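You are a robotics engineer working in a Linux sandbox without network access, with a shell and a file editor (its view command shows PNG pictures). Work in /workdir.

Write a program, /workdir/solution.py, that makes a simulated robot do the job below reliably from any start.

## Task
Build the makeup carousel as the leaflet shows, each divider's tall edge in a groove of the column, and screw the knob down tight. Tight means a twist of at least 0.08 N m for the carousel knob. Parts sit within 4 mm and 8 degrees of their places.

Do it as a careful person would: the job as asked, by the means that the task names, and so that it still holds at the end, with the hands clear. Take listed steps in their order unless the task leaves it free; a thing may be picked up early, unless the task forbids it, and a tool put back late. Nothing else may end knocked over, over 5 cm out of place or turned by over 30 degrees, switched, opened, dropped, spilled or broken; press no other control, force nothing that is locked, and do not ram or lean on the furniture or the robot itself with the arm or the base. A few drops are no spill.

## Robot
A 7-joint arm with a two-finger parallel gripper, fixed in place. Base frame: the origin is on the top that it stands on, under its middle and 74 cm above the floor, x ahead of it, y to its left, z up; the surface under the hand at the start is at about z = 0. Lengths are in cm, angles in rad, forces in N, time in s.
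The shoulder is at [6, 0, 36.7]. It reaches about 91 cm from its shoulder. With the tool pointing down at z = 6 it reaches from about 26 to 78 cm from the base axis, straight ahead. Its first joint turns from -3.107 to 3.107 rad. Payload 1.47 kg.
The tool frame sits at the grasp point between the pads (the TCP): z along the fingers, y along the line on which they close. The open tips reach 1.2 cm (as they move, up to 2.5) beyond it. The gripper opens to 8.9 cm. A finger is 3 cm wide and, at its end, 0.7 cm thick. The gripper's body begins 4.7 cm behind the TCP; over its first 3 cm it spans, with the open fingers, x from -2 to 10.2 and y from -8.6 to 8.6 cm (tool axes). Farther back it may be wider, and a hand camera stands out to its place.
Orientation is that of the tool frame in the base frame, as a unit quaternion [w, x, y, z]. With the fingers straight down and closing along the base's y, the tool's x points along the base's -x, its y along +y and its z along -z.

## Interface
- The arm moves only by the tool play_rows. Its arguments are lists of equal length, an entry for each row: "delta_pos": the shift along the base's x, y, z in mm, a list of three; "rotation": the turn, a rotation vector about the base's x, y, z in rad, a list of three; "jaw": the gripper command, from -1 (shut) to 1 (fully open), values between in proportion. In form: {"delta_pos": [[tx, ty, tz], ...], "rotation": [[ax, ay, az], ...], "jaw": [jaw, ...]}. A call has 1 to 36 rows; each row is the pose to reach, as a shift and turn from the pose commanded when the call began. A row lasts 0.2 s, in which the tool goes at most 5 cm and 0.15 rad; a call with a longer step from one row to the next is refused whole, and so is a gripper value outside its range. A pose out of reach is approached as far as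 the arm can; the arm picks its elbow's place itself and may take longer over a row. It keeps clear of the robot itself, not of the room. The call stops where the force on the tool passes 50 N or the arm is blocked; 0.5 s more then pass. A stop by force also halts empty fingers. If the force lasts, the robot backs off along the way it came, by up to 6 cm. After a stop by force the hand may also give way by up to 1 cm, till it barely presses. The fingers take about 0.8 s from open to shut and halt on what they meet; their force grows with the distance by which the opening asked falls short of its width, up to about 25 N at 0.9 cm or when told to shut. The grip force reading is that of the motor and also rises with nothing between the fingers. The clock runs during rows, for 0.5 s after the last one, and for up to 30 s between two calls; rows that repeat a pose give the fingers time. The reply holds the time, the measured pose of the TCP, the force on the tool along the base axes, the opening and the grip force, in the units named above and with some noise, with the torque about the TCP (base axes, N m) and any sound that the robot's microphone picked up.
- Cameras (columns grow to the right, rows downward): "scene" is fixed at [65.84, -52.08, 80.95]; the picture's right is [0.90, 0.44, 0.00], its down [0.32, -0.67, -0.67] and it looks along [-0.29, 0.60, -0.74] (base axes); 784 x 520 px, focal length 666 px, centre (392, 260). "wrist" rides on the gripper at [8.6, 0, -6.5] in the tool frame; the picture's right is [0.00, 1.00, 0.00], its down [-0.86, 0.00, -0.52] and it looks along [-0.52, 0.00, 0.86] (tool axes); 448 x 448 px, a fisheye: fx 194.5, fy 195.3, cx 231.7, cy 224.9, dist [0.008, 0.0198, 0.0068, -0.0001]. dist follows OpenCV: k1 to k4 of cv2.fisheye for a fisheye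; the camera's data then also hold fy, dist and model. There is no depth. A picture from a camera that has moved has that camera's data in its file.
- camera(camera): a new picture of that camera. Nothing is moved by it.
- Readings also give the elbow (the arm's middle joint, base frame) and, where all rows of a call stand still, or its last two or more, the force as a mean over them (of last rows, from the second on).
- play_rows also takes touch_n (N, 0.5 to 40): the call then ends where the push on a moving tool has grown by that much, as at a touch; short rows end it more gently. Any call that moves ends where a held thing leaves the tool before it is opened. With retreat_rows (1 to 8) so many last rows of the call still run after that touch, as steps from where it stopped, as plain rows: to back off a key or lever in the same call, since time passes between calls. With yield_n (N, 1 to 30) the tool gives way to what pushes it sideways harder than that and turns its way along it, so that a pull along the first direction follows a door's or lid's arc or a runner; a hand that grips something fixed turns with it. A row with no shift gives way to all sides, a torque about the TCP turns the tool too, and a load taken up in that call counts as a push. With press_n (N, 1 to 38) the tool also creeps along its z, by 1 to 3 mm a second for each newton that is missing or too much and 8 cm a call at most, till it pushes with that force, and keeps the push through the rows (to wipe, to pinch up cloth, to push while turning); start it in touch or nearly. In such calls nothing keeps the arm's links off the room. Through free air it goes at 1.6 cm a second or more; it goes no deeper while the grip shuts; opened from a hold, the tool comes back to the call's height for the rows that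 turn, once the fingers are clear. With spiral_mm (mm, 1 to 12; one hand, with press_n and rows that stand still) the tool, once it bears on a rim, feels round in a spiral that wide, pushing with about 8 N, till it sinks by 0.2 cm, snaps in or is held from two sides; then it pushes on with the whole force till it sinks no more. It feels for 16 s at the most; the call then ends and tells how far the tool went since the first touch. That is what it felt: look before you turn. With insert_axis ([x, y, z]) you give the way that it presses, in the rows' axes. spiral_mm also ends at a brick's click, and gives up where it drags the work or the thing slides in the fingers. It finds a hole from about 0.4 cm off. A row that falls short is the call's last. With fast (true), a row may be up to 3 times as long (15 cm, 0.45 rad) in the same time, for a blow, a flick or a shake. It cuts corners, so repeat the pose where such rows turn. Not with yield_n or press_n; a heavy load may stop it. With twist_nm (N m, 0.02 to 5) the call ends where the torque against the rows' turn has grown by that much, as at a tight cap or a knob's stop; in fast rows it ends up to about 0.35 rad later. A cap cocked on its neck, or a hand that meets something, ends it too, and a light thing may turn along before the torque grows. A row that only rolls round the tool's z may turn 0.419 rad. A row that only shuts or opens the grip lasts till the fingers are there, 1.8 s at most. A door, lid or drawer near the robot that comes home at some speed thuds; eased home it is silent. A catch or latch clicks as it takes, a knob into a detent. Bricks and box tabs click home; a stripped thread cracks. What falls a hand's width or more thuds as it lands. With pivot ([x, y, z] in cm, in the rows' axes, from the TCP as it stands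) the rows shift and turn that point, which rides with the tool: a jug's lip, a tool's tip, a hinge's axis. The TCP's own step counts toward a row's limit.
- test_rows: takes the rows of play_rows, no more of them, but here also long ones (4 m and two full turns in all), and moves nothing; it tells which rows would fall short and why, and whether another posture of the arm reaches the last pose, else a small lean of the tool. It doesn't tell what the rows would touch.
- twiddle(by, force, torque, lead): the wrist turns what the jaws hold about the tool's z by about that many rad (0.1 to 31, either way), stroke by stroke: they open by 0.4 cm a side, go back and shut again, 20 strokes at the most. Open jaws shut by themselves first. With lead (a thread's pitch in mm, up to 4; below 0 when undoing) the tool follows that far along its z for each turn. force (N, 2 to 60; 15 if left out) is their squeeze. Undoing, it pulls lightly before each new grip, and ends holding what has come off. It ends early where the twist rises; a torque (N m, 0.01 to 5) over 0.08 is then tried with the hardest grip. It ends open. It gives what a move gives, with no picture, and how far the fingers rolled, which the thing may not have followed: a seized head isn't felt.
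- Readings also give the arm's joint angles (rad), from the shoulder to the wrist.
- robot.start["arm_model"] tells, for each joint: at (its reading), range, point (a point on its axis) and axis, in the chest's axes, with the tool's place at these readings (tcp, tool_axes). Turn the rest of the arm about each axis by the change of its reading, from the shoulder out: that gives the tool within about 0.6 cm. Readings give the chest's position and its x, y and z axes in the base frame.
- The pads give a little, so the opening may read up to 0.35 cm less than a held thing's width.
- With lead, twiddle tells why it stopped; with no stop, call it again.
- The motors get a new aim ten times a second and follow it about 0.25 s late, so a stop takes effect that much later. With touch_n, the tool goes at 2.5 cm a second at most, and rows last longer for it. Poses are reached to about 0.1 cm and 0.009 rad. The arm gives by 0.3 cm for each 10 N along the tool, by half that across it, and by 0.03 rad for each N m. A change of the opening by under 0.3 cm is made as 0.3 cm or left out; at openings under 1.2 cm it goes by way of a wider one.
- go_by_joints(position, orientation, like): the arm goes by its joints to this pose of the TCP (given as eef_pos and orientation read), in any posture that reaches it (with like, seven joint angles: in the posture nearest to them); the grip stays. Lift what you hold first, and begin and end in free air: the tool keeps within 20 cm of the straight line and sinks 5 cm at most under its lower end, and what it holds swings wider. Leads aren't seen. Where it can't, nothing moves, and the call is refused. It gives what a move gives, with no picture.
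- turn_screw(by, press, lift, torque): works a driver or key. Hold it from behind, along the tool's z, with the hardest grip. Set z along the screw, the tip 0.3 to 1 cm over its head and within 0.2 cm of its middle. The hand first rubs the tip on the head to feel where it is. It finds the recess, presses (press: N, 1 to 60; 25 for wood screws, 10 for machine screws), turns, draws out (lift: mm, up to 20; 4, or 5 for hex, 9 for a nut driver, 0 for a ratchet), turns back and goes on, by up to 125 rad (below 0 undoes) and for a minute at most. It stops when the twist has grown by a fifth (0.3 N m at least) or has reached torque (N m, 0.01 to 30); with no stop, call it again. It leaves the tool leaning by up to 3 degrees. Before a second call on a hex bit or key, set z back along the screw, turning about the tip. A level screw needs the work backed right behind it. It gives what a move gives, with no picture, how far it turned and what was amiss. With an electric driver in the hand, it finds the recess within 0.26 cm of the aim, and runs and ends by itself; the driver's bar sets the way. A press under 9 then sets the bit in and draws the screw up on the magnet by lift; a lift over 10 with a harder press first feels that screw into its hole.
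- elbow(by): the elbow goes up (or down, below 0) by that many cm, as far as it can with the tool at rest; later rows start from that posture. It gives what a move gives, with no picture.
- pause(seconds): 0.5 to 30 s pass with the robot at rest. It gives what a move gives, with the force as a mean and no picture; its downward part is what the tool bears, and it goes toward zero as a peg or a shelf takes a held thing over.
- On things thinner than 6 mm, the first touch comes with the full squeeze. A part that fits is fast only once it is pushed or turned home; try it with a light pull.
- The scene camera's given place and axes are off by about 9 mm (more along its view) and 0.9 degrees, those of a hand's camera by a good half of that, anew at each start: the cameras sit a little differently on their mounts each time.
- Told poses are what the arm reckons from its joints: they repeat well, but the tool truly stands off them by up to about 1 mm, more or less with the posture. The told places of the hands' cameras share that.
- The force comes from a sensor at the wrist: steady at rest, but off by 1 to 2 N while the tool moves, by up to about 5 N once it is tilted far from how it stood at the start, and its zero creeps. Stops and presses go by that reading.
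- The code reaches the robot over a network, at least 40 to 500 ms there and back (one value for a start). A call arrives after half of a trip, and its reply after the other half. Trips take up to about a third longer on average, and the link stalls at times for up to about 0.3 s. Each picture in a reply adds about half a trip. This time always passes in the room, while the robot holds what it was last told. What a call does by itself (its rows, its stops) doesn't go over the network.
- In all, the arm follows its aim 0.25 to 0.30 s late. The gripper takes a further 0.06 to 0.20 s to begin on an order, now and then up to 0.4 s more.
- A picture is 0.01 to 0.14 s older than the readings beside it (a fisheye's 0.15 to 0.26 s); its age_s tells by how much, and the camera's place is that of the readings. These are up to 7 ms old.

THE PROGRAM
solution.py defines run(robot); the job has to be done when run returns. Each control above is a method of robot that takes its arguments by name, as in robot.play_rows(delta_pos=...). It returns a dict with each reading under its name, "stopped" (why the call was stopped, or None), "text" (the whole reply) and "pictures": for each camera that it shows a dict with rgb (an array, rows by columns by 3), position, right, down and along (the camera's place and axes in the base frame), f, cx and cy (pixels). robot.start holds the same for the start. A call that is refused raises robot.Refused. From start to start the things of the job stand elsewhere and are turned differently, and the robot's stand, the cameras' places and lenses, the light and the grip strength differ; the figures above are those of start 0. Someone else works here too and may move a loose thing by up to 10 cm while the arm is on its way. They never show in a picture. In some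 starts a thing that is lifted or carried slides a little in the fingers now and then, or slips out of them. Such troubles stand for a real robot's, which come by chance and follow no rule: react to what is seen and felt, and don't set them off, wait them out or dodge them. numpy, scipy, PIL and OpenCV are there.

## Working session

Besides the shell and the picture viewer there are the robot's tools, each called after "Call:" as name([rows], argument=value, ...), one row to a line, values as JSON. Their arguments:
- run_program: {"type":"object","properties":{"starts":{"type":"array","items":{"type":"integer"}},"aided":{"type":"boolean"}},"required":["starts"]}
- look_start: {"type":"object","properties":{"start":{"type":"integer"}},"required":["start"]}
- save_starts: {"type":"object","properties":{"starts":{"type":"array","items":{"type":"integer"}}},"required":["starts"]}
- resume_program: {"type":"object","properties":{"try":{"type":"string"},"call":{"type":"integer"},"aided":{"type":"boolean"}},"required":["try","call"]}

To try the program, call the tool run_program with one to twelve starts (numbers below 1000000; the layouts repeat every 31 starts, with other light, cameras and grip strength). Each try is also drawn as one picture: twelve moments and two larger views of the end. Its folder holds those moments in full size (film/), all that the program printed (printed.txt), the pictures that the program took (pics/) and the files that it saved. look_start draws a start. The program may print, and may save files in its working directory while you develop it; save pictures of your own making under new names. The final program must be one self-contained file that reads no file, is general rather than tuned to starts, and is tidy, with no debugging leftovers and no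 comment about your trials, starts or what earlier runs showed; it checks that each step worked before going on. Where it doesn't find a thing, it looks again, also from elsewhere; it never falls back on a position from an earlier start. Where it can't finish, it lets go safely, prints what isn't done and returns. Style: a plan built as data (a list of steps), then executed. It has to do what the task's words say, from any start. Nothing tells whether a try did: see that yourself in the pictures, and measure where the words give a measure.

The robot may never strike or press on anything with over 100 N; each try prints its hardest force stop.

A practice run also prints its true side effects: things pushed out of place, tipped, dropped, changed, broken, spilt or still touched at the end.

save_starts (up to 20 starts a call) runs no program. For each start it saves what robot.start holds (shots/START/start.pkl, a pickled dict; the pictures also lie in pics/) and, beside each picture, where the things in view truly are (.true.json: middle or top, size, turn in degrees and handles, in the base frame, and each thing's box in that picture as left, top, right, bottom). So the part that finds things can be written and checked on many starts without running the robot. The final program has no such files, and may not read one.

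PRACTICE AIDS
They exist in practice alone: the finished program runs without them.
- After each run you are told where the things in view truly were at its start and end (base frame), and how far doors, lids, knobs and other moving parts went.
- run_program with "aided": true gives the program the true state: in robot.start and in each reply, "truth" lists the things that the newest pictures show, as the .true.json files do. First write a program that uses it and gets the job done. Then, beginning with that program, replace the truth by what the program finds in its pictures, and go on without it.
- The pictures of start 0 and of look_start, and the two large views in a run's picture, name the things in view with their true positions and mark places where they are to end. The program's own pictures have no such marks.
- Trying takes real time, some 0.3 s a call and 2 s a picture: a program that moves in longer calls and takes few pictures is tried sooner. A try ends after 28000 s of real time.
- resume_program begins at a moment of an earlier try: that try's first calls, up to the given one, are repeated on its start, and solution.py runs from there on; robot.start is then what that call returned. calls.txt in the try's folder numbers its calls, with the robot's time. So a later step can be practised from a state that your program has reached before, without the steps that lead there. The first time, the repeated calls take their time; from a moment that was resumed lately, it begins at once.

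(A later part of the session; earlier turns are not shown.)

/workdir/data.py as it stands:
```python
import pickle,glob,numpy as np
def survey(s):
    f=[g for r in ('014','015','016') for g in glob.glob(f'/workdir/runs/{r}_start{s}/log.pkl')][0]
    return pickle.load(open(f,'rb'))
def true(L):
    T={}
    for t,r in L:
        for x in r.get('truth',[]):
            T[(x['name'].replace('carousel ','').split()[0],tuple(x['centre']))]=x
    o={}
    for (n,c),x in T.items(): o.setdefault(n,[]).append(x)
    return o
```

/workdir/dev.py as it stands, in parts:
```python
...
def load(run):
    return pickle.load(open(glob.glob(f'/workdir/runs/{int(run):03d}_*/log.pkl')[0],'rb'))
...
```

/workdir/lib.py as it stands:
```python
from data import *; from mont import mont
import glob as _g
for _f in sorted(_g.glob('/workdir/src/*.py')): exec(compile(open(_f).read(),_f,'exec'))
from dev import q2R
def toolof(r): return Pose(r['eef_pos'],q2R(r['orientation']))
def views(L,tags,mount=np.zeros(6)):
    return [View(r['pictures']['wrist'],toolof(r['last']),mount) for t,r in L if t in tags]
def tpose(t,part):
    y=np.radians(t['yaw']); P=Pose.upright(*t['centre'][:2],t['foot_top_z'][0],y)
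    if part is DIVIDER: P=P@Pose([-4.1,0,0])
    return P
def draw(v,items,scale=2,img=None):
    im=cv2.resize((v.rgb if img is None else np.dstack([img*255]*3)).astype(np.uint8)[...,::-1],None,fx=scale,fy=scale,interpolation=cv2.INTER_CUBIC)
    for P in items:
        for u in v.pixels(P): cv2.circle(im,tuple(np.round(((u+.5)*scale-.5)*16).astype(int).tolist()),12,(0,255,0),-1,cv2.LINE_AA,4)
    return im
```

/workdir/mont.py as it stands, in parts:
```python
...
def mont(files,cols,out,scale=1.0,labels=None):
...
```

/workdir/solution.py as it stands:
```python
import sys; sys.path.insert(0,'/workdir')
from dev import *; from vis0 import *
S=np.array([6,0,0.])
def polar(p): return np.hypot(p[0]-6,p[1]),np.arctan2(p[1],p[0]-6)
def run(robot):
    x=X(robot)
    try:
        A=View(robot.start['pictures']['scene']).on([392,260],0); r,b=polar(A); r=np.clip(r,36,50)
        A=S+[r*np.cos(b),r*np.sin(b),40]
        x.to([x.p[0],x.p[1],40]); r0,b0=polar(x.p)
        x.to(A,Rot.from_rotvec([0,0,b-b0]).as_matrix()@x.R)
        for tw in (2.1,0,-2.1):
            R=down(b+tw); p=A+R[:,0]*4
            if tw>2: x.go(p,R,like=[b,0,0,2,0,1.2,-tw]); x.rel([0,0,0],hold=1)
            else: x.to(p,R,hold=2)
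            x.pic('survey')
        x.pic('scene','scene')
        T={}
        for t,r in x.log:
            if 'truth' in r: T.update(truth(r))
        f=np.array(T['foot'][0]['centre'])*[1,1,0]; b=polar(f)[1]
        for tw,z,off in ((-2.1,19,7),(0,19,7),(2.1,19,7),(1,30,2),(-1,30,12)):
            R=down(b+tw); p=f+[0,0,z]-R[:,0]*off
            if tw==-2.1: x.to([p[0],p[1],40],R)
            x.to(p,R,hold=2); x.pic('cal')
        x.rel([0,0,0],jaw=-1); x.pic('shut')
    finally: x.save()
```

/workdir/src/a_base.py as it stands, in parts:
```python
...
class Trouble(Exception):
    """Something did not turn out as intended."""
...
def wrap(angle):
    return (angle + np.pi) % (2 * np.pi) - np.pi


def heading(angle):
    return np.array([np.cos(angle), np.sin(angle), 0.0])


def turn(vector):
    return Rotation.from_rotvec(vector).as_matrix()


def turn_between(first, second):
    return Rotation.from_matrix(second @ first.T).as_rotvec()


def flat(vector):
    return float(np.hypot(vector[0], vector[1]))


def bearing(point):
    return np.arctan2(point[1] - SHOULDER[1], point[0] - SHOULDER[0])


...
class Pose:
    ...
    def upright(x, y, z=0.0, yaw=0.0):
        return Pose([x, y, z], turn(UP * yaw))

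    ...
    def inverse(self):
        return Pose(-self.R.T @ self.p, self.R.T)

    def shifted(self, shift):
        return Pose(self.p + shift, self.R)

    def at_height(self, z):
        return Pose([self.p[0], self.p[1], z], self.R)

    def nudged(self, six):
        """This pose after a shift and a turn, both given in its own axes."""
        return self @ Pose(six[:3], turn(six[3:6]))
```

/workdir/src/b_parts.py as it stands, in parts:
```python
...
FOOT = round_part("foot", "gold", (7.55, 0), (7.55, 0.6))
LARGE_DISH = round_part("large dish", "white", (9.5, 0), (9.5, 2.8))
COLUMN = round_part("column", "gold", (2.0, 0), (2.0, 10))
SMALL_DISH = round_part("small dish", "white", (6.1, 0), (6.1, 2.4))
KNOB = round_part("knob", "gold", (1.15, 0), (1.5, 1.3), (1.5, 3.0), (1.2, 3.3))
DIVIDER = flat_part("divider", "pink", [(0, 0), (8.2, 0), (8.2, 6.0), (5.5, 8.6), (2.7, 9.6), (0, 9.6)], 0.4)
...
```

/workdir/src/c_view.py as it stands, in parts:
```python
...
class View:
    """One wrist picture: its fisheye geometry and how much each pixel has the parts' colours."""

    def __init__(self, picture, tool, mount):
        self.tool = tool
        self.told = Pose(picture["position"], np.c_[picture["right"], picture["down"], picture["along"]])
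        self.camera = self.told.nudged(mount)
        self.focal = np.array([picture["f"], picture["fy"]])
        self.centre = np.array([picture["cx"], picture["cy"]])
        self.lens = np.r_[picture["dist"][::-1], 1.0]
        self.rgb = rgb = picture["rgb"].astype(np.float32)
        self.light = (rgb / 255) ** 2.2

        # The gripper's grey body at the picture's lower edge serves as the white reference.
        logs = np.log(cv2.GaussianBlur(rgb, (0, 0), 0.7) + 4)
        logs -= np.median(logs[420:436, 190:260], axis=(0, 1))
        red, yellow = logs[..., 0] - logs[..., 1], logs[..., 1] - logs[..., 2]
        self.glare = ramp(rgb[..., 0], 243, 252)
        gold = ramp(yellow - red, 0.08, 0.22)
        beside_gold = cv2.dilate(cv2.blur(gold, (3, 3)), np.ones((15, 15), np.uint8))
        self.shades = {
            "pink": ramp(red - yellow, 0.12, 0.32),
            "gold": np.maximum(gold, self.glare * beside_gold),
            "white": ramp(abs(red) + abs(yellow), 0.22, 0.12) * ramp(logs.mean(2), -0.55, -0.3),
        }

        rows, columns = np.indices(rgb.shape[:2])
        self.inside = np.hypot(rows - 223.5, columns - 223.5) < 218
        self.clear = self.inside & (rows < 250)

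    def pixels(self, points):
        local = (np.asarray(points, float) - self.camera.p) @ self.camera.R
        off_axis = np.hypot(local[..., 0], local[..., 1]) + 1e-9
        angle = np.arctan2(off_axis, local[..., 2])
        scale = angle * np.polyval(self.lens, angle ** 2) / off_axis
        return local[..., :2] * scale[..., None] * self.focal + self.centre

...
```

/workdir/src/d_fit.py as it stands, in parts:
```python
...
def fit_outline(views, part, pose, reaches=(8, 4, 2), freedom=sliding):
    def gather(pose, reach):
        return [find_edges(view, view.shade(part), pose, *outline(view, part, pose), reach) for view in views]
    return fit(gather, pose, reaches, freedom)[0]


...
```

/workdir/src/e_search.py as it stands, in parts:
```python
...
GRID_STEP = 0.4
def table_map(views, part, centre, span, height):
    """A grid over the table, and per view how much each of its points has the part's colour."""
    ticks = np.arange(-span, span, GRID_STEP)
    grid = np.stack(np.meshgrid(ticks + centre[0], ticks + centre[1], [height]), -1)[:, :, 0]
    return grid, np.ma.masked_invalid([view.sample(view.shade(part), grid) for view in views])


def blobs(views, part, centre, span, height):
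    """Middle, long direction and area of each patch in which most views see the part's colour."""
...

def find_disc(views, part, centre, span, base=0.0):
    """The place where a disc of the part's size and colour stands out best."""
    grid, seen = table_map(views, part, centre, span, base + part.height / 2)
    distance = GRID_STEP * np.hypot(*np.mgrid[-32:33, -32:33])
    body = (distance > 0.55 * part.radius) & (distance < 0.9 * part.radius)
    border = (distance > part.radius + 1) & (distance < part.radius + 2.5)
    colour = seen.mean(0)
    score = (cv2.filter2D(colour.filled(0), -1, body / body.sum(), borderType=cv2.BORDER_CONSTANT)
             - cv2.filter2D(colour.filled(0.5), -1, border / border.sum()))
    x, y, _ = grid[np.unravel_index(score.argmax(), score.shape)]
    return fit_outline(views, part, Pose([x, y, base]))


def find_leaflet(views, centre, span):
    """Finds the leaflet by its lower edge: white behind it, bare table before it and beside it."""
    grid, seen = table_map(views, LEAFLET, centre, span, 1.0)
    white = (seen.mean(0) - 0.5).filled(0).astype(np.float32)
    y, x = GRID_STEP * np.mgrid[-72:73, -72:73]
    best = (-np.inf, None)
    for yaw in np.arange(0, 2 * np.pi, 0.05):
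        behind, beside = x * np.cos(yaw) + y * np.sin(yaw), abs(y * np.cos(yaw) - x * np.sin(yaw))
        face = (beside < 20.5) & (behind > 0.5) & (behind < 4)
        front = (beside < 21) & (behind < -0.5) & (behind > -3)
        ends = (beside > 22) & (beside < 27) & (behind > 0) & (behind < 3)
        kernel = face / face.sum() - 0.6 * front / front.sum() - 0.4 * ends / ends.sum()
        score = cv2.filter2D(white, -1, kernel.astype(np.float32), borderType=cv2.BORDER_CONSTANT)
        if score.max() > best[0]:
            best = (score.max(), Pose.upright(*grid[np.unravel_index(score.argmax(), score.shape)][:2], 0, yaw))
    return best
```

View /workdir/tmp/m.png

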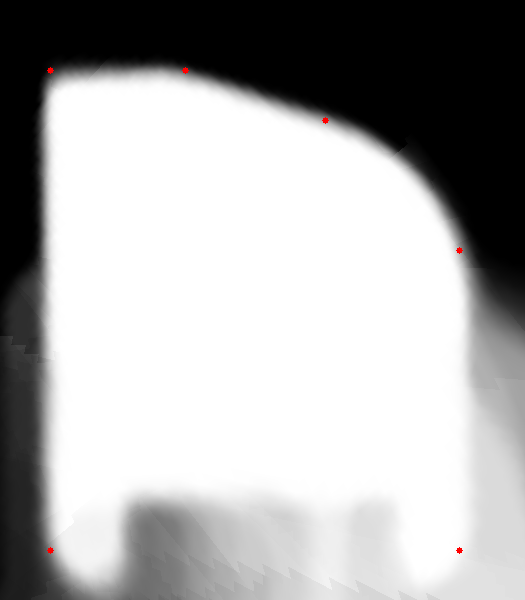

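```bash
cd /workdir && sed -i 's/^DIVIDER = .*/DIVIDER = flat_part("divider", "pink", [(0, 0), (8.2, 0), (8.2, 5.0), (8.0, 6.1), (7.5, 7.1), (6.7, 7.9),\n                                        (5.7, 8.45), (2.5, 9.6), (0, 9.6)], 0.4)/' src/b_parts.py && cat runs/013_start0/solution.py | tail -25; cut -c1-330 runs/013_start0/printed.txt; cat runs/012_start0/solution.py | tail -60; cut -c1-200 runs/012_start0/printed.txt | tail -42
```

```text
import sys; sys.path.insert(0,'/workdir')
from dev import *; from vis0 import *
def run(robot):
    x=X(robot); x.jaw=-1
    try:
        for i in range(4):
            r=x.call('twiddle',by=20,force=15,torque=.15,lead=1.25); print(r['text'].split('joint angles')[0].replace('\n',' | '),r['text'].split('\n')[-1],r['stopped'],[k for k in r if k not in robot.start]); tru(x.pic('t'),'knob','large','small','grooved','foot')
    finally: x.save()
time_s: 417.0 | eef_pos: [45.22, 10.86, 17.12] | orientation: [0.002, 0.711, -0.703, -0.007] | wrist_force: [-0.4, -0.5, 0.1] | mean force: [0.05, -0.52, -0.53] | moment: [0.09, -0.06, -0.01] | width: 4.44 | grasp_force: 0.1 |  strokes: 7 None ['mean force', 'fingers rolled', 'strokes']
   T foot [45.3, 10.9, 7.1] -115.0 0 [0.0, 14.3]
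   T large [45.2, 10.9, 3.2] 16.0 0 [1.8, 4.6]
   T grooved [45.2, 10.8, 7.2] 3.0 0 [2.2, 12.2]
   T small [45.2, 10.8, 13.4] 73.0 0 [12.2, 14.6]
   T knob [45.3, 10.9, 15.1] -61.0 0 [13.5, 16.8]
time_s: 479.0 | eef_pos: [45.17, 10.82, 16.77] | orientation: [-0.005, -0.42, 0.907, 0.005] | wrist_force: [-0.2, -0.5, 0.0] | mean force: [0.28, -0.43, -0.04] | moment: [0.09, -0.03, -0.01] | width: 4.4 | grasp_force: 0.2 |  strokes: 6 None ['mean force', 'fingers rolled', 'strokes']
   T foot [45.3, 10.9, 7.1] -115.0 0 [0.0, 14.3]
   T large [45.2, 10.9, 3.2] 16.0 0 [1.8, 4.6]
   T grooved [45.2, 10.8, 7.2] 3.0 0 [2.2, 12.2]
   T small [45.2, 10.8, 13.4] 73.0 0 [12.2, 14.6]
   T knob [45.3, 10.9, 14.8] 81.0 0 [13.2, 16.5]
time_s: 513.6 | eef_pos: [45.19, 10.89, 16.66] | orientation: [-0.007, 0.868, 0.496, -0.007] | wrist_force: [-0.3, -0.6, 0.4] | mean force: [-0.29, -0.45, 0.37] | moment: [0.09, -0.05, -0.01] | width: 4.44 | grasp_force: 0.0 |  stopped: the twist at the wrist rose to the torque asked for the twist at the wrist rose to the torque
   T foot [45.2, 10.9, 7.1] -116.0 0 [0.0, 14.3]
   T large [45.2, 10.9, 3.2] 15.0 0 [1.8, 4.6]
   T grooved [45.2, 10.9, 7.2] 2.0 0 [2.2, 12.2]
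   T small [45.2, 10.9, 13.4] 72.0 0 [12.2, 14.6]
   T knob [45.2, 10.9, 14.7] -139.0 0 [13.1, 16.4]
time_s: 526.4 | eef_pos: [45.2, 10.9, 16.65] | orientation: [-0.006, 0.903, 0.43, -0.005] | wrist_force: [-0.5, 0.1, -0.1] | mean force: [-0.56, 0.12, 0.01] | moment: [0.0, -0.09, -0.01] | width: 4.4 | grasp_force: 0.1 |  stopped: the twist at the wrist rose to the torque asked for the twist at the wrist rose to the torque asked
   T foot [45.2, 10.9, 7.1] -116.0 0 [0.0, 14.3]
   T large [45.2, 10.9, 3.2] 15.0 0 [1.8, 4.6]
   T grooved [45.2, 10.9, 7.2] 2.0 0 [2.2, 12.2]
   T small [45.2, 10.9, 13.4] 72.0 0 [12.2, 14.6]
   T knob [45.2, 10.9, 14.7] -139.0 0 [13.1, 16.4]
import sys; sys.path.insert(0,'/workdir')
from dev import *; from vis0 import *
fix=np.load('/workdir/tmp/fix0.npy')
def run(robot):
    x=X(robot); x.jaw=-1
    def look(tag,*names):
        r=x.pic(tag); tru(r,*names); return View(r['pictures']['wrist'],fix)
    try:
        x.rel([0,0,0],hold=1)
        c=np.array([45.2,10.76,3.772])
        for k,(da,src) in enumerate(((0,None),(-2*np.pi/3,[47.25,-13.92,0]),(-2*np.pi/3*1-2*np.pi/3,[51.3,-16.85,0]))):
            a=3.772+da
            if k:
                b=np.radians(-126); u=np.array([np.cos(b),np.sin(b),0]); R=down(b+np.pi); g=np.array(src)-u*.5
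                x.go(g+[0,0,20],R); x.to(g+[0,0,14],R); x.to(g+[0,0,9.7],R,touch_n=3,hold=1); x.rel([0,0,0],jaw=-1,hold=2); x.show('grip')
                x.rel([0,0,3],step=.5); x.rel([0,0,13])
                u=np.array([np.cos(a),np.sin(a),0]); R=down(a+np.pi)
                x.go(np.r_[c[:2],26]+u*5,R); x.to(np.r_[c[:2],22]+u*5,R,hold=2)
            v=look('top'); c,q=fit(v,coltop,[c[0],c[1],a]); a=c[2]; print(c,q)
            u=np.array([np.cos(a),np.sin(a),0]); R=down(a+np.pi); n=R[:,1]
            h=np.array([3.6,0,9.1]); tgt=np.array([c[0],c[1],12.5])+u*1.25
            settle(x,h,tgt,R,tol=.025,n=12)
            def sh(t): e=x.p+x.R@h-np.r_[c[:2],0]; print(t,'r',round(e@u,2),'lat',round(e@n,2),'z',round(e[2],2),bool(x.r['stopped']),np.round(x.R.T@(np.array(x.r['wrist_force'])-f0),1))
            x.rel([0,0,0],hold=2); f0=np.array(x.r['wrist_force'])
            x.rel([0,0,-1.3],step=.1,touch_n=4); sh('in')
            x.rel([0,0,-6],step=.4,touch_n=4); sh('down')
            x.rel(-u*.7,step=.04,touch_n=2); sh('push'); x.rel([0,0,0],hold=2); sh('rest')
            x.rel([0,0,-3.6],step=.15,touch_n=4); sh('seat')
            x.rel([0,0,0],jaw=-.5,hold=1); x.rel([0,0,8],hold=2); look('done','divider','grooved','large','foot')
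        x.to(np.r_[c[:2],17]-R[:,0]*8.6,R,hold=2); v=look('axis'); c,q=fit(v,coltop,c); print(c,q)
        tip=np.r_[c[:2],14.3]
        R=down(np.radians(-100)); x.go([62,-2,22],R); x.to([65,-1,12],hold=2); v=look('dish')
        d,n,e=fitring(v,[64,-7.4,2.4],6.106,v.lin[...,2],free=3); print('dish',d,n,e)
        g=d[:3]*[1,1,0]+R[:,1]*5.95
        x.to(g+[0,0,8],R); x.to(g+[0,0,3.1],R,touch_n=3,hold=1); x.show('down')
        x.rel([0,0,0],jaw=-1,hold=2); x.show('grip'); v=look('gripped')
        h0=np.array([0,-5.95,2.3]); x.rel([0,0,16],hold=3); x.show('up')
        x.to(tip+[0,0,2.3]-R@h0,R,hold=3); v=look('over','small')
        ray=v.tR.T@v.ray(dot(v,v.tp+v.tR@h0)[0]); o=v.tR.T@(v.p-v.tp); h=o+ray*(h0[1]-o[1])/ray[1]; print('hole now',h)
        h[2]=3.1
        settle(x,h,tip+[0,0,.5],R); x.rel([0,0,-3],step=.12,touch_n=3.5); x.show('seat'); look('in','small')
        x.rel([0,0,0],jaw=-.5,hold=1); x.rel([0,0,5],hold=2); x.to(np.r_[c[:2],19]-R[:,0]*8.6,R,hold=2); look('axis2','small')
        R=down(.2); k=np.array([26.9,4,0]); x.go(k+[0,0,22],R); x.to(k+[0,0,7]-R[:,0]*6,R,jaw=.2,hold=2); v=look('knob')
        k,q=fit(v,lambda y:(ring([y[0],y[1],3.3],1.2,40)[0],np.cross(ring([0,0,0],1,40)[1],[0,0,1])),k[:2]); print(k,q); k=np.r_[k,0]
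        x.to(k+[0,0,7],R); x.to(k+[0,0,3.7],R,touch_n=3,hold=1); x.rel([0,0,0],jaw=-1,hold=2); x.show('grip'); look('gripped','knob')
        x.rel([0,0,18],hold=2); x.show('up'); look('up'); h=np.array([0,0,3.7])
        x.to(tip+[0,0,3]-R@h,R); settle(x,h,tip+[0,0,.5],R); x.rel([0,0,0],hold=2); look('over','knob')
        x.rel([0,0,-2],step=.1,touch_n=4); x.show('on'); look('on','knob')
    finally: x.save()
push r 0.82 lat -0.01 z 5.2 True [-0.7  0.8 -0.2]
rest r 0.83 lat -0.01 z 5.2 False [-0.3  0.6 -0.2]
seat r 0.8 lat -0.01 z 2.18 True [-0.2  0.7 -0.7]
   T foot [45.3, 10.9, 7.1] -115.0 0 [0.0, 14.3]
   T large [45.2, 10.9, 3.2] 16.0 0 [1.8, 4.6]
   T grooved [45.3, 10.8, 7.2] 4.0 0 [2.2, 12.2]
   T divider [41.2, 7.9, 7.0] -144.0 0 [2.2, 11.8]
   T divider [44.8, 15.8, 7.0] 96.0 0 [2.2, 11.8]
   T divider [51.4, -16.8, 5.4] -126.0 0 [0.6, 10.2]
grip 239.1 [51.59, -16.43, 9.69] [-0.001, 0.891, 0.454, 0.0] F [-0.2, -0.6, 0.1] M [0.09, -0.03, 0.0] w 0.4 22.3  ['mean force: [-0.14, -0.51, 0.11]']
[45.25803175 10.75682208 -0.45254708] 0.967391304347826
settle 6 [-0.019 -0.011 -0.008]
in r 1.29 lat -0.03 z 11.2 False [ 0.3 -0.   0. ]
down r 1.28 lat 0.01 z 5.17 False [-0.  -0.1  0.1]
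push r 0.75 lat -0.03 z 5.2 True [-0.5 -0.2 -0.3]
rest r 0.75 lat -0.03 z 5.2 False [-0.1 -0.3 -0.1]
seat r 0.75 lat 0.02 z 2.22 True [-0.  -0.3 -0.2]
   T foot [45.3, 10.9, 7.1] -115.0 0 [0.0, 14.3]
   T large [45.2, 10.9, 3.2] 16.0 0 [1.8, 4.6]
   T grooved [45.2, 10.8, 7.2] 3.0 0 [2.2, 12.2]
   T divider [41.1, 8.0, 7.0] -144.0 0 [2.2, 11.8]
   T divider [44.8, 15.9, 7.0] 96.0 0 [2.2, 11.8]
   T divider [49.7, 8.6, 7.0] -26.0 0 [2.2, 11.8]
[45.16846081 10.80265913 -0.46906164] 0.9895833333333334
dish [63.98368197 -7.42272551  2.36917251  0.          0.        ] 90 0.08913171539367237
down 297.6 [58.11, -6.34, 3.05] [-0.003, -0.645, 0.764, -0.002] F [-0.6, -0.6, 0.1] M [0.09, -0.09, -0.01] w 2.2 0.1  
grip 299.7 [58.09, -6.35, 3.06] [-0.003, -0.645, 0.764, -0.002] F [-0.3, -0.3, 0.2] M [0.09, -0.04, 0.01] w 0.56 23.9  ['mean force: [-0.38, -0.37, 0.26]']
up 303.1 [58.11, -6.36, 19.11] [-0.003, -0.645, 0.764, -0.002] F [-0.1, -0.5, -0.6] M [0.09, 0.03, -0.01] w 0.56 24.1  ['mean force: [-0.34, -0.43, -0.33]']
   T small [45.2, 10.8, 17.0] 72.0 0 [15.7, 18.2]
hole now [-1.32774559e-03 -5.95000000e+00  2.28499188e+00]
settle 0 [-0.019  0.014 -0.123]
seat 314.1 [39.34, 11.82, 15.24] [0.002, -0.643, 0.765, -0.001] F [-0.6, -0.4, 0.6] M [0.05, -0.04, -0.01] w 0.56 24.1 STOP ['stopped in row 25: the force on the tool changed by as much ']
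   T small [45.3, 10.9, 13.4] 73.0 1 [12.1, 14.7]
   T small [45.3, 10.9, 13.4] 73.0 0 [12.2, 14.6]
[26.83440857  4.02931764] 0.95
grip 333.7 [26.83, 4.07, 3.75] [0.001, 0.995, 0.104, 0.004] F [0.0, -0.2, 0.9] M [0.02, -0.05, -0.01] w 2.96 25.4  ['mean force: [-0.06, -0.13, 0.64]']
   T knob [26.9, 4.0, 1.7] -141.0 0 [0.0, 3.3]
up 336.8 [26.74, 4.09, 21.71] [0.002, 0.995, 0.104, 0.004] F [-0.3, -0.6, -0.4] M [0.1, -0.05, -0.01] w 2.96 24.9  ['mean force: [-0.73, -0.63, 0.23]']
settle 6 [ 0.007 -0.014 -0.01 ]
   T knob [45.3, 10.8, 16.4] -142.0 1 [14.8, 18.1]
on 354.5 [45.18, 10.86, 17.53] [-0.001, 0.995, 0.099, -0.001] F [0.8, 1.2, 0.2] M [0.01, -0.06, -0.01] w 2.96 24.9 STOP ['stopped in row 11: the force on the tool changed by as much ']
   T knob [45.3, 10.9, 15.5] -141.0 0 [13.8, 17.1]
```

```bash
cd /workdir && cat > src/f_arm.py <<'E'

# ---------------------------------------------------------------- the arm

WRIST_LENGTH, WRIST_OFFSET, WRIST_REACH = 24.7, 7.6, 64.2
NEAREST_WRIST = 21.5    # from the shoulder's axis
MAX_TWIST = 2.9         # of the tool's x from the direction away from the base


def twist_of(tool):
    return wrap(tool.yaw - bearing(tool.p))


def overreach(tool):
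    """How far a pose lies outside the arm's range: above 0 too far out, below 0 too near."""
    to_shoulder = SHOULDER - (tool.p - WRIST_LENGTH * tool.R[:, 2])
    along = to_shoulder @ tool.R[:, 2]
    across = np.linalg.norm(to_shoulder - along * tool.R[:, 2]) - WRIST_OFFSET
    return max(np.hypot(along, across) - WRIST_REACH, 0) + min(flat(to_shoulder) - NEAREST_WRIST, 0)


def within_reach(tool):
    for _ in range(4):
        tool = tool.shifted(-overreach(tool) * heading(bearing(tool.p)))
    return tool


def blend(start, goal, share):
    return Pose(start.p + share * (goal.p - start.p), turn(share * turn_between(start.R, goal.R)) @ start.R)


def eased(distance, angle, step):
    """Shares of a way, one for each row, that start and end gently."""
    count = int(np.ceil(1.6 * max(distance / step, angle / 0.135, 0.6)))
    return (1 - np.cos(np.pi * np.arange(1, count + 1) / count)) / 2


def line(start, goal, step):
    angle = np.linalg.norm(turn_between(start.R, goal.R))
    return [blend(start, goal, share) for share in eased(np.linalg.norm(goal.p - start.p), angle, step)]


def crossing(start, goal, height, step):
    """A level way from over one pose to over another that keeps the last joint within its range."""
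    twists = np.array([twist_of(start), twist_of(goal)])
    leans = [Pose(axes=turn(-UP * pose.yaw) @ pose.R) for pose in (start, goal)]
    nearest = min(flat(start.p - SHOULDER), flat(goal.p - SHOULDER), 30)
    swing = abs(twists[1] - twists[0]) + 1.3 * abs(wrap(bearing(goal.p) - bearing(start.p)))
    swing += np.linalg.norm(turn_between(leans[0].R, leans[1].R))
    poses = []
    for share in [0, *eased(1.2 * flat(goal.p - start.p), swing, step)]:
        point = start.p + share * (goal.p - start.p)
        point += heading(bearing(point)) * max(nearest - flat(point - SHOULDER), 0)
        axes = turn(UP * (bearing(point) + np.interp(share, [0, 1], twists))) @ blend(*leans, share).R
        poses.append(within_reach(Pose(point, axes).at_height(height)))
    return poses


class Arm:
    """The robot's controls in terms of poses. Rows count from the commanded pose, which is tracked."""

    def __init__(self, robot):
        self.robot = robot
        self.reading = robot.start
        self.aim = self.pose
        self.jaw = 1.0
        self.mount = np.zeros(6)
        self.told_camera = self.pose.inverse() @ View(robot.start["pictures"]["wrist"], self.pose, self.mount).told

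    @property
    def pose(self):
        w, x, y, z = self.reading["orientation"]
        return Pose(self.reading["eef_pos"], Rotation.from_quat([x, y, z, w]).as_matrix())

    @property
    def width(self):
        return self.reading["width"]

    @property
    def camera(self):
        """Where the camera sits in the tool's frame."""
        return self.told_camera.nudged(self.mount).p

    def look(self):
        self.play([self.aim])
        return View(self.robot.camera(camera="wrist")["pictures"]["wrist"], self.pose, self.mount)

    def play(self, poses, **options):
        """Runs through the poses, one a row; tells whether the tool got to the last one."""
        while poses:
            turns = [turn_between(self.aim.R, pose.R) for pose in poses[:36]]
            turns = list(itertools.takewhile(lambda vector: np.linalg.norm(vector) < 3, turns))
            batch, poses = poses[:len(turns)], poses[len(turns):]
            self.reading = self.robot.play_rows(
                delta_pos=[(10 * (pose.p - self.aim.p)).tolist() for pose in batch],
                rotation=[vector.tolist() for vector in turns], jaw=[self.jaw] * len(batch), **options)
            self.aim = batch[-1]
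            if self.reading["stopped"] or np.linalg.norm(self.pose.p - self.aim.p) > 1:
                self.aim = self.pose
                return False
        return True

    def move(self, goal, step=3.0):
        if not self.play(line(self.aim, goal, step)):
            raise Trouble(f"the arm was stopped ({self.reading['stopped']})")

    def feel(self, shift, force, step=0.4):
        """Goes straight on until it meets that force; tells whether it did."""
        start, goal = self.aim, self.aim.shifted(shift)
        count = int(np.ceil(np.linalg.norm(shift) / step))
        if self.play([blend(start, goal, (row + 1) / count) for row in range(count)], touch_n=force):
            return False
        on_line = blend(start, goal, (self.pose.p - start.p) @ shift / (shift @ shift))
        if np.linalg.norm(on_line.p - self.pose.p) < 0.3:
            self.aim = on_line
        return True

    def settle(self, point, target, axes, tolerance=0.025):
        """Brings a point of the tool's frame over a target more exactly than one move does."""
        goal = Pose(target - axes @ point, axes)
        self.move(goal, 1.5)
        for _ in range(8):
            error = (target - self.pose(point)) * [1, 1, 0]
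            if flat(error) < tolerance:
                return
            goal = goal.shifted(0.4 * error)
            self.play([goal.shifted(0.3 * UP), goal])

    def open_to(self, width):
        self.jaw = float(np.clip(width / 4.45 - 1, -1, 1))
        self.play([self.aim])

    def jump(self, goal):
        """Goes by the joints, ending with the elbow straight over the line to the tool."""
        x, y, z, w = Rotation.from_matrix(goal.R).as_quat()
        self.reading = self.robot.go_by_joints(position=goal.p.tolist(), orientation=[w, x, y, z],
                                               like=[bearing(goal.p), 0, 0, 2, 0, 1.2, -twist_of(goal)])
        self.aim = self.pose

E
cat > src/g_room.py <<'E'

# ---------------------------------------------------------------- what stands where

ROD_TOP = 14.3


@dataclass(eq=False)
class Thing:
    part: Part
    pose: Pose

    @property
    def middle(self):
        return self.pose(self.part.middle)

    def gap(self, points):
        local = self.pose.inverse()(points)
        if self.part.radius:
            return cylinder_gap(local, self.part.corners[:, 0].max(), self.part.height)
        return box_gap(local, self.part.corners.min(0), self.part.corners.max(0))


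def outside(excess):
    return np.linalg.norm(np.maximum(excess, 0), axis=-1) + np.minimum(excess.max(-1), 0)


def box_gap(points, low, high):
    return outside(np.maximum(low - points, points - high))


def cylinder_gap(points, radius, height):
    return outside(np.c_[np.hypot(points[:, 0], points[:, 1]) - radius, abs(points[:, 2] - height / 2) - height / 2])


def box_points(low, high):
    ticks = [np.linspace(a, b, int(np.ceil((b - a) / 2.2)) + 1) for a, b in zip(low, high)]
    return np.stack(np.meshgrid(*ticks), -1).reshape(-1, 3)


def hand_points(width):
    """Points that fill the fingers, the gripper, the camera and the wrist, in the tool's frame."""
    half = width / 2
    finger = np.vstack([box_points([-1.5, half, 0.6], [1.5, half + 0.7, 2.45]),
                        box_points([-1.5, half, -2], [1.5, half + 1.4, 0.5]),
                        box_points([-1.8, half, -6], [1.8, max(half + 4.2, 5), -2.5])])
    return np.vstack([finger, finger * [1, -1, 1],
                      box_points([-3.5, -5.5, -13], [3.5, 5.5, -4.7]),
                      box_points([-5.5, -2.5, -13], [-3.5, 2.5, -8]),
                      box_points([4, -3, -11], [12, 3, -5.3]),
                      box_points([-4.5, -4.5, -25], [4.5, 4.5, -15])])


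class Room:
    """The things that the hand has to keep clear of."""

    def __init__(self):
        self.leaflet = None
        self.foot = None
        self.loose = []
        self.built = []     # with poses relative to the foot

    def carousel(self):
        return [Thing(FOOT, self.foot)] + [Thing(thing.part, self.foot @ thing.pose) for thing in self.built]

    def clearance(self, points, without=()):
        gaps = [box_gap(points, [-14.3, -13.3, 6.8], [14.3, 22.3, 10.2]),
                cylinder_gap(points - [6, 0, 0], 8, 45)]
        if self.leaflet is not None:
            behind, beside, height = self.leaflet.inverse()(points).T
            gaps.append(outside(np.c_[0.45 * height - 0.89 * behind, abs(beside) - 21, height - 26.5]))
            gaps.append(21 - behind)
        if self.foot is not None and FOOT not in without:
            gaps.append(cylinder_gap(points - self.foot.p, 0.8, ROD_TOP))
            gaps += [thing.gap(points) for thing in self.carousel()]
        gaps += [thing.gap(points) for thing in self.loose if thing not in without]
        return np.min(gaps)

E
df -h /workdir | tail -1; du -sh runs
```

```text
/dev/vda        252G  2.2G   79G   3% /
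675M	runs
```

```bash
cd /workdir && python - <<'E'
s=open('src/e_search.py').read()
a=s.index('def find_disc'); b=s.index('def find_leaflet')
s=s[:a]+'''def round_guesses(views, part, centre, span, base=0.0):
    """Upright poses at the places where a disc of the part's size and colour stands out best."""
    grid, seen = table_map(views, part, centre, span, base + part.height / 2)
    distance = GRID_STEP * np.hypot(*np.mgrid[-32:33, -32:33])
    body = (distance > part.radius - 4.3) & (distance < 0.9 * part.radius)
    border = (distance > part.radius + 1) & (distance < part.radius + 2.5)
    colour = np.ma.masked_where(seen.count(0) < min(2, len(views)), seen.mean(0))
    score = (cv2.filter2D(colour.filled(0), -1, body / body.sum(), borderType=cv2.BORDER_CONSTANT)
             - cv2.filter2D(colour.filled(0.5), -1, border / border.sum()))
    peaks = (score == ndimage.maximum_filter(score, 9)) & (score > 0.25)
    return [Pose([x, y, base]) for x, y, _ in grid[peaks][np.argsort(-score[peaks])[:6]]]


def divider_guesses(views, centre, span):
    for middle, direction, area in blobs(views, DIVIDER, centre, span, 5.0):
        if area < 25:
            for yaw in (direction, direction + np.pi):
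                yield Pose.upright(*middle, SLOT_FLOOR, yaw) @ Pose([-4.1, 0, 0])


def best_matches(views, part, guesses):
    """The guesses, fitted, that look like the part: best first, and one for each place."""
    fitted = [fit_outline(views, part, guess) for guess in guesses]
    matches = []
    for score, pose in sorted(((likeness(views, part, pose), pose) for pose in fitted), key=lambda pair: -pair[0]):
        if score > 0.45 and all(flat(pose(part.middle) - other(part.middle)) > 3 for other in matches):
            matches.append(pose)
    return matches


'''+s[b:]
s=s.replace("    return best\n","    return best[1] if best[0] > 0.55 else None\n")
open('src/e_search.py','w').write(s)
s=open('src/b_parts.py').read()
s=s.rstrip('\n')+'''

ROD_TOP = 14.3
SLOT_FLOOR = 0.6        # of the block in which the dividers stand

'''
open('src/b_parts.py','w').write(s)
s=open('src/g_room.py').read().replace("ROD_TOP = 14.3\n\n\n","")
open('src/g_room.py','w').write(s)
E
cat > t12.py <<'E'
from lib import *
import time,sys
names=dict(foot=FOOT,large=LARGE_DISH,small=SMALL_DISH,grooved=COLUMN,knob=KNOB)
M=pickle.load(open('tmp/mounts.pkl','rb'))
for s in range(31):
    L=survey(s); T=true(L); o=f'{s:2d}'
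    for cal in (0,1):
      V=views(L,('survey',),M[s]*cal); A=np.mean([v.tool.p for v in V],0); t0=time.time()
      for n,p in names.items():
        if not cal and p in (COLUMN,KNOB): continue
        m=best_matches(V,p,round_guesses(V,p,A,55))
        o+=f' {n[:2]} '+'+'.join(f'{likeness(V,p,q):.2f}/{flat(q.p-T[n][0]["centre"]):.1f}' for q in m)
      o+=' |'
    c=np.mean([t['centre'] for t in T['divider']],0)
    o+=' '.join(f'{flat(m-c[:2]):.0f}:{a:.0f}' for m,d,a in blobs(V,DIVIDER,A,55,5.))
    print(o,round(time.time()-t0,1))
E
python t12.py
```

```text
 0 fo 0.63/1.3 la 0.56/1.7 sm 0.75/1.8 | fo 0.98/0.1 la 0.79/0.0 sm 0.96/0.1 gr 0.87/0.1 kn 0.82/0.1+0.60/25.7 |3:62 5:24 37:2 39:6 1.0
 1 fo 0.61/0.2 la 0.67/1.0 sm 0.76/1.1 | fo 0.97/0.1 la 0.88/0.2 sm 0.94/0.3 gr 0.87/0.0 kn 0.72/40.9+0.66/0.2+0.55/53.6 |5:11 1:5 5:9 40:2 40:5 1.0
 2 fo 0.67/0.8 la 0.82/0.6+0.47/44.6 sm 0.70/0.7 | fo 0.96/0.1 la 0.90/0.1 sm 0.96/0.1 gr 0.85/0.0 kn 0.79/32.1+0.77/0.1 |5:21 0:14 5:8 41:3 43:5 1.0
 3 fo 0.88/0.1 la 0.88/0.8+0.45/53.1 sm 0.92/0.2 | fo 0.95/0.1 la 0.92/0.0 sm 0.96/0.1 gr 0.76/0.2 kn 0.89/0.1+0.64/29.1 |5:7 0:11 5:10 45:2 47:6 1.0
 4 fo 0.71/0.7 la 0.69/1.2 sm 0.84/1.5 | fo 0.96/0.1 la 0.90/0.1 sm 0.96/0.1 gr 0.86/0.3 kn 0.66/0.0+0.64/32.0 |1:79 31:1 33:4 1.0
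 5 fo 0.97/0.1 la 0.90/0.3 sm 0.94/0.1 | fo 0.97/0.1 la 0.90/0.1 sm 0.95/0.2 gr 0.88/0.2 kn 0.83/0.2+0.76/14.8 |6:26 0:20 43:3 5:14 44:6 1.0
 6 fo 0.87/0.2 la 0.84/0.4 sm 0.86/1.4 | fo 0.97/0.1 la 0.85/0.1 sm 0.83/0.3 gr 0.87/0.1 kn 0.80/0.1+0.59/39.3 |6:11 5:1 32:2 1.0
 7 fo 0.83/0.5 la 0.76/0.5 sm 0.89/0.7 | fo 0.98/0.1 la 0.93/0.1 sm 0.98/0.2 gr 0.80/0.3 kn 0.77/0.2+0.71/61.5 |5:24 0:18 5:12 31:3 32:6 1.0
 8 fo 0.60/0.4 la 0.78/0.2 sm 0.73/0.5 | fo 0.79/0.1 la 0.89/0.1 sm 0.93/0.1 gr 0.88/0.2 kn 0.75/0.1+0.67/46.9 |5:21 3:65 36:2 39:6 1.0
 9 fo 0.88/0.1 la 0.91/0.3 sm 0.91/0.3 | fo 0.89/0.1 la 0.92/0.1 sm 0.93/0.0 gr 0.88/0.2 kn 0.67/0.1+0.59/30.9 |5:20 0:13 5:8 29:3 31:6 1.0
10 fo 0.85/0.5 la 0.92/0.2 sm 0.95/0.6 | fo 0.86/0.1 la 0.96/0.1 sm 0.95/0.1 gr 0.89/0.1 kn 0.80/0.1+0.56/32.4 |6:31 1:24 5:17 32:2 33:6 1.0
11 fo 0.77/0.2 la 0.80/0.4 sm 0.79/0.6 | fo 0.96/0.2 la 0.89/0.1 sm 0.97/0.1 gr 0.87/0.2 kn 0.77/0.2+0.66/31.4 |6:34 1:27 5:21 37:2 40:5 1.0
12 fo 0.73/0.2 la 0.84/1.4+0.45/46.5 sm 0.82/1.1 | fo 0.98/0.2 la 0.90/0.3 sm 0.94/0.1 gr 0.90/0.2 kn 0.82/0.2+0.53/9.8 |5:15 1:8 5:10 38:2 40:5 1.0
13 fo 0.72/0.8 la 0.75/0.9+0.47/59.9 sm 0.75/0.9 | fo 0.96/0.1 la 0.90/0.1+0.46/59.3 sm 0.92/0.2 gr 0.89/0.2 kn 0.83/0.1+0.66/24.0 |5:10 0:13 5:15 35:3 36:7 0.9
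14 fo 0.91/0.1 la 0.82/0.2 sm 0.93/0.5 | fo 0.97/0.1 la 0.85/0.4 sm 0.97/0.2 gr 0.85/0.3 kn 0.81/0.0+0.66/19.5 |5:21 0:14 5:8 36:2 38:5 1.0
15 fo 0.91/0.1 la 0.88/0.5 sm 0.95/0.2+0.45/47.6 | fo 0.96/0.1 la 0.90/0.2 sm 0.96/0.1 gr 0.85/0.3 kn 0.71/44.8+0.70/0.1 |5:21 0:15 5:8 43:3 46:6 1.0
16 fo 0.81/0.3 la 0.72/0.4 sm 0.79/0.6 | fo 0.97/0.2 la 0.76/0.1+0.46/55.1 sm 0.96/0.3 gr 0.84/0.2 kn 0.80/0.3+0.65/26.1 |6:17 1:11 5:5 43:2 44:4 56:1 1.0
17 fo 0.76/0.4 la 0.75/0.3+0.47/55.4 sm 0.85/0.4 | fo 0.93/0.2 la 0.80/0.5+0.46/54.0 sm 0.96/0.1 gr 0.84/0.3 kn 0.77/0.1+0.70/14.2 |5:11 0:13 5:11 36:2 38:4 50:1 1.0
18 fo 0.89/0.2 la 0.85/0.5 sm 0.93/0.5 | fo 0.97/0.2 la 0.88/0.2+0.46/55.7 sm 0.98/0.2 gr 0.83/0.3 kn 0.76/42.7+0.69/0.2 |5:18 0:12 5:6 35:2 36:6 1.0
19 fo 0.77/0.1 la 0.79/0.7+0.46/47.0 sm 0.81/0.5 | fo 0.94/0.0 la 0.89/0.1+0.45/46.8 sm 0.97/0.1 gr 0.84/0.2 kn 0.74/0.1+0.72/26.4 |5:7 0:13 5:12 38:2 39:5 1.0
20 fo 0.69/1.1 la 0.75/0.7 sm 0.72/0.2 | fo 0.98/0.1 la 0.79/0.6 sm 0.96/0.1 gr 0.82/0.3 kn 0.73/0.1+0.68/8.2 |5:13 1:8 5:11 40:2 43:5 1.0
21 fo 0.82/0.2 la 0.74/1.4+0.46/50.8 sm 0.82/0.7 | fo 0.95/0.1 la 0.93/0.2 sm 0.98/0.2 gr 0.87/0.1 kn 0.87/0.1+0.63/15.4 |5:28 0:20 5:12 36:3 39:6 1.0
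22 fo 0.70/0.8 la 0.78/0.9 sm 0.79/0.8 | fo 0.97/0.1 la 0.94/0.1 sm 0.95/0.2 gr 0.84/0.2 kn 0.78/0.2+0.68/42.1 |6:32 1:24 5:19 38:2 41:5 46:1 1.0
23 fo 0.78/0.8 la 0.79/0.9 sm 0.76/0.3 | fo 0.97/0.0 la 0.96/0.1 sm 0.95/0.1 gr 0.88/0.2 kn 0.86/0.1+0.72/10.7 |3:71 5:24 40:1 42:5 1.0
24 fo 0.91/0.3 la 0.84/0.4 sm 0.93/0.3 | fo 0.94/0.2 la 0.84/0.1 sm 0.93/0.1 gr 0.82/0.3 kn 0.78/0.2+0.63/37.2 |0:95 41:2 44:4 1.0
25 fo 0.76/0.4 la 0.77/0.7 sm 0.87/0.5 | fo 0.93/0.1 la 0.86/0.2 sm 0.95/0.1 gr 0.85/0.1 kn 0.75/33.1+0.65/0.1 |5:16 0:23 5:32 40:6 38:3 1.0
26 fo 0.95/0.3 la 0.92/0.5 sm 0.95/0.4 | fo 0.96/0.4 la 0.91/0.5 sm 0.96/0.3 gr 0.88/0.3 kn 0.76/0.4+0.66/34.4 |5:8 0:12 5:14 38:3 40:5 1.0
27 fo 0.84/0.1 la 0.76/0.4 sm 0.84/0.7 | fo 0.98/0.1 la 0.90/0.3 sm 0.97/0.1 gr 0.87/0.1 kn 0.85/0.0+0.75/13.3 |6:25 0:19 5:13 41:3 43:6 0.9
28 fo 0.86/0.4 la 0.88/0.4 sm 0.88/0.2 | fo 0.95/0.1 la 0.92/0.3 sm 0.95/0.1 gr 0.84/0.1 kn 0.69/0.0+0.63/29.6 |5:12 0:12 5:14 35:3 37:6 0.9
29 fo 0.89/0.0 la 0.79/0.5 sm 0.89/0.5 | fo 0.97/0.1 la 0.85/0.2 sm 0.98/0.1 gr 0.90/0.2 kn 0.88/0.1+0.65/9.2 |5:9 0:17 5:24 41:8 39:3 1.0
30 fo 0.80/0.2 la 0.63/2.0 sm 0.74/0.8+0.50/48.8 | fo 0.98/0.0 la 0.46/4.6 sm 0.96/0.1+0.49/49.1 gr  kn 0.86/0.1 |5:16 0:10 5:7 45:2 47:6 1.0
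```

```bash
cd /workdir && python - <<'E'
s=open('src/c_view.py').read()
s=s.replace("def __init__(self, picture, tool, mount):\n        self.tool = tool\n","def __init__(self, picture, tool, width, mount):\n        self.tool, self.width = tool, width\n")
s=s.replace("        self.camera = self.told.nudged(mount)\n","")
a=s.index("        rows, columns = np.indices"); b=s.index("    def pixels")
s=s[:a].rstrip()+'''
        self.use_mount(mount)

    def use_mount(self, mount):
        """Corrects the camera's told place, and marks the pixels that the hand leaves clear."""
        self.camera = self.told.nudged(mount)
        hand = np.zeros(self.glare.shape, np.uint8)
        for points, side in itertools.product(finger_points(self.width), (1, -1)):
            hull = cv2.convexHull(np.round(self.pixels(self.tool(points * [1, side, 1]))).astype(np.int32))
            cv2.fillConvexPoly(hand, hull, 1)
        rows, columns = np.indices(hand.shape)
        self.clear = (np.hypot(rows - 223.5, columns - 223.5) < 217) & (rows < 335)
        self.clear &= cv2.dilate(hand, np.ones((5, 5), np.uint8)) == 0

'''+s[b:]
open('src/c_view.py','w').write(s)
s=open('src/g_room.py').read()
a=s.index("def box_points"); b=s.index("class Room")
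s=s[:a]+s[b:]
open('src/g_room.py','w').write(s)
s=open('src/b_parts.py').read()
s=s.rstrip('\n')+'''


def box_points(low, high):
    ticks = [np.linspace(a, b, int(np.ceil((b - a) / 2.2)) + 1) for a, b in zip(low, high)]
    return np.stack(np.meshgrid(*ticks), -1).reshape(-1, 3)


def finger_points(width):
    """The tip, the root and the links of one finger at that opening, in the tool's frame."""
    half, back = width / 2, 1.25 * (width / 8.9) ** 3
    return [box_points([-1.5, half, 0.5 - back], [1.5, half + 0.7, 2.45 - back]),
            box_points([-1.5, half, -2.5 - back], [1.5, half + 1.5, 0.6 - back]),
            box_points([-1.8, half, -6], [1.8, max(half + 4.2, 5), -2.2 - back])]


def hand_points(width):
    """Points that fill the fingers, the gripper, the camera and the wrist, in the tool's frame."""
    finger = np.vstack(finger_points(width))
    return np.vstack([finger, finger * [1, -1, 1],
                      box_points([-3.5, -5.5, -13], [3.5, 5.5, -4.7]),
                      box_points([-5.5, -2.5, -13], [-3.5, 2.5, -8]),
                      box_points([4, -3, -11], [12, 3, -5.3]),
                      box_points([-4.5, -4.5, -25], [4.5, 4.5, -15])])

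'''
open('src/b_parts.py','w').write(s)
s=open('src/f_arm.py').read()
s=s.replace('''self.told_camera = self.pose.inverse() @ View(robot.start["pictures"]["wrist"], self.pose, self.mount).told''','''self.told_camera = self.pose.inverse() @ self.view(robot.start).told''')
s=s.replace('''        return View(self.robot.camera(camera="wrist")["pictures"]["wrist"], self.pose, self.mount)
''','''        return self.view(self.robot.camera(camera="wrist"))

    def view(self, reply):
        return View(reply["pictures"]["wrist"], self.pose, self.width, self.mount)
''')
open('src/f_arm.py','w').write(s)
s=open('lib.py').read().replace("toolof(r['last']),mount)","toolof(r['last']),r['last']['width'],mount)")
open('lib.py','w').write(s)
E
cat > t13.py <<'E'
from lib import *
import dev
M=pickle.load(open('tmp/mounts.pkl','rb')); ims=[]
V=views(survey(30),('survey','shut'),M[30])
for t,r in dev.load(12):
    if t in('top','over') and 'pictures' in r: V.append(View(r['pictures']['wrist'],toolof(r['last']),r['last']['width'],np.load('tmp/fix0.npy')))
for v in V[:9]:
    im=v.rgb.astype(np.uint8)[...,::-1].copy(); c,_=cv2.findContours(v.clear.astype(np.uint8),cv2.RETR_LIST,cv2.CHAIN_APPROX_NONE); cv2.drawContours(im,c,-1,(0,255,0),1); ims.append(im)
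mont(ims,3,'tmp/m.png',1.2)
E
python t13.py
```

```text
(no output)
```

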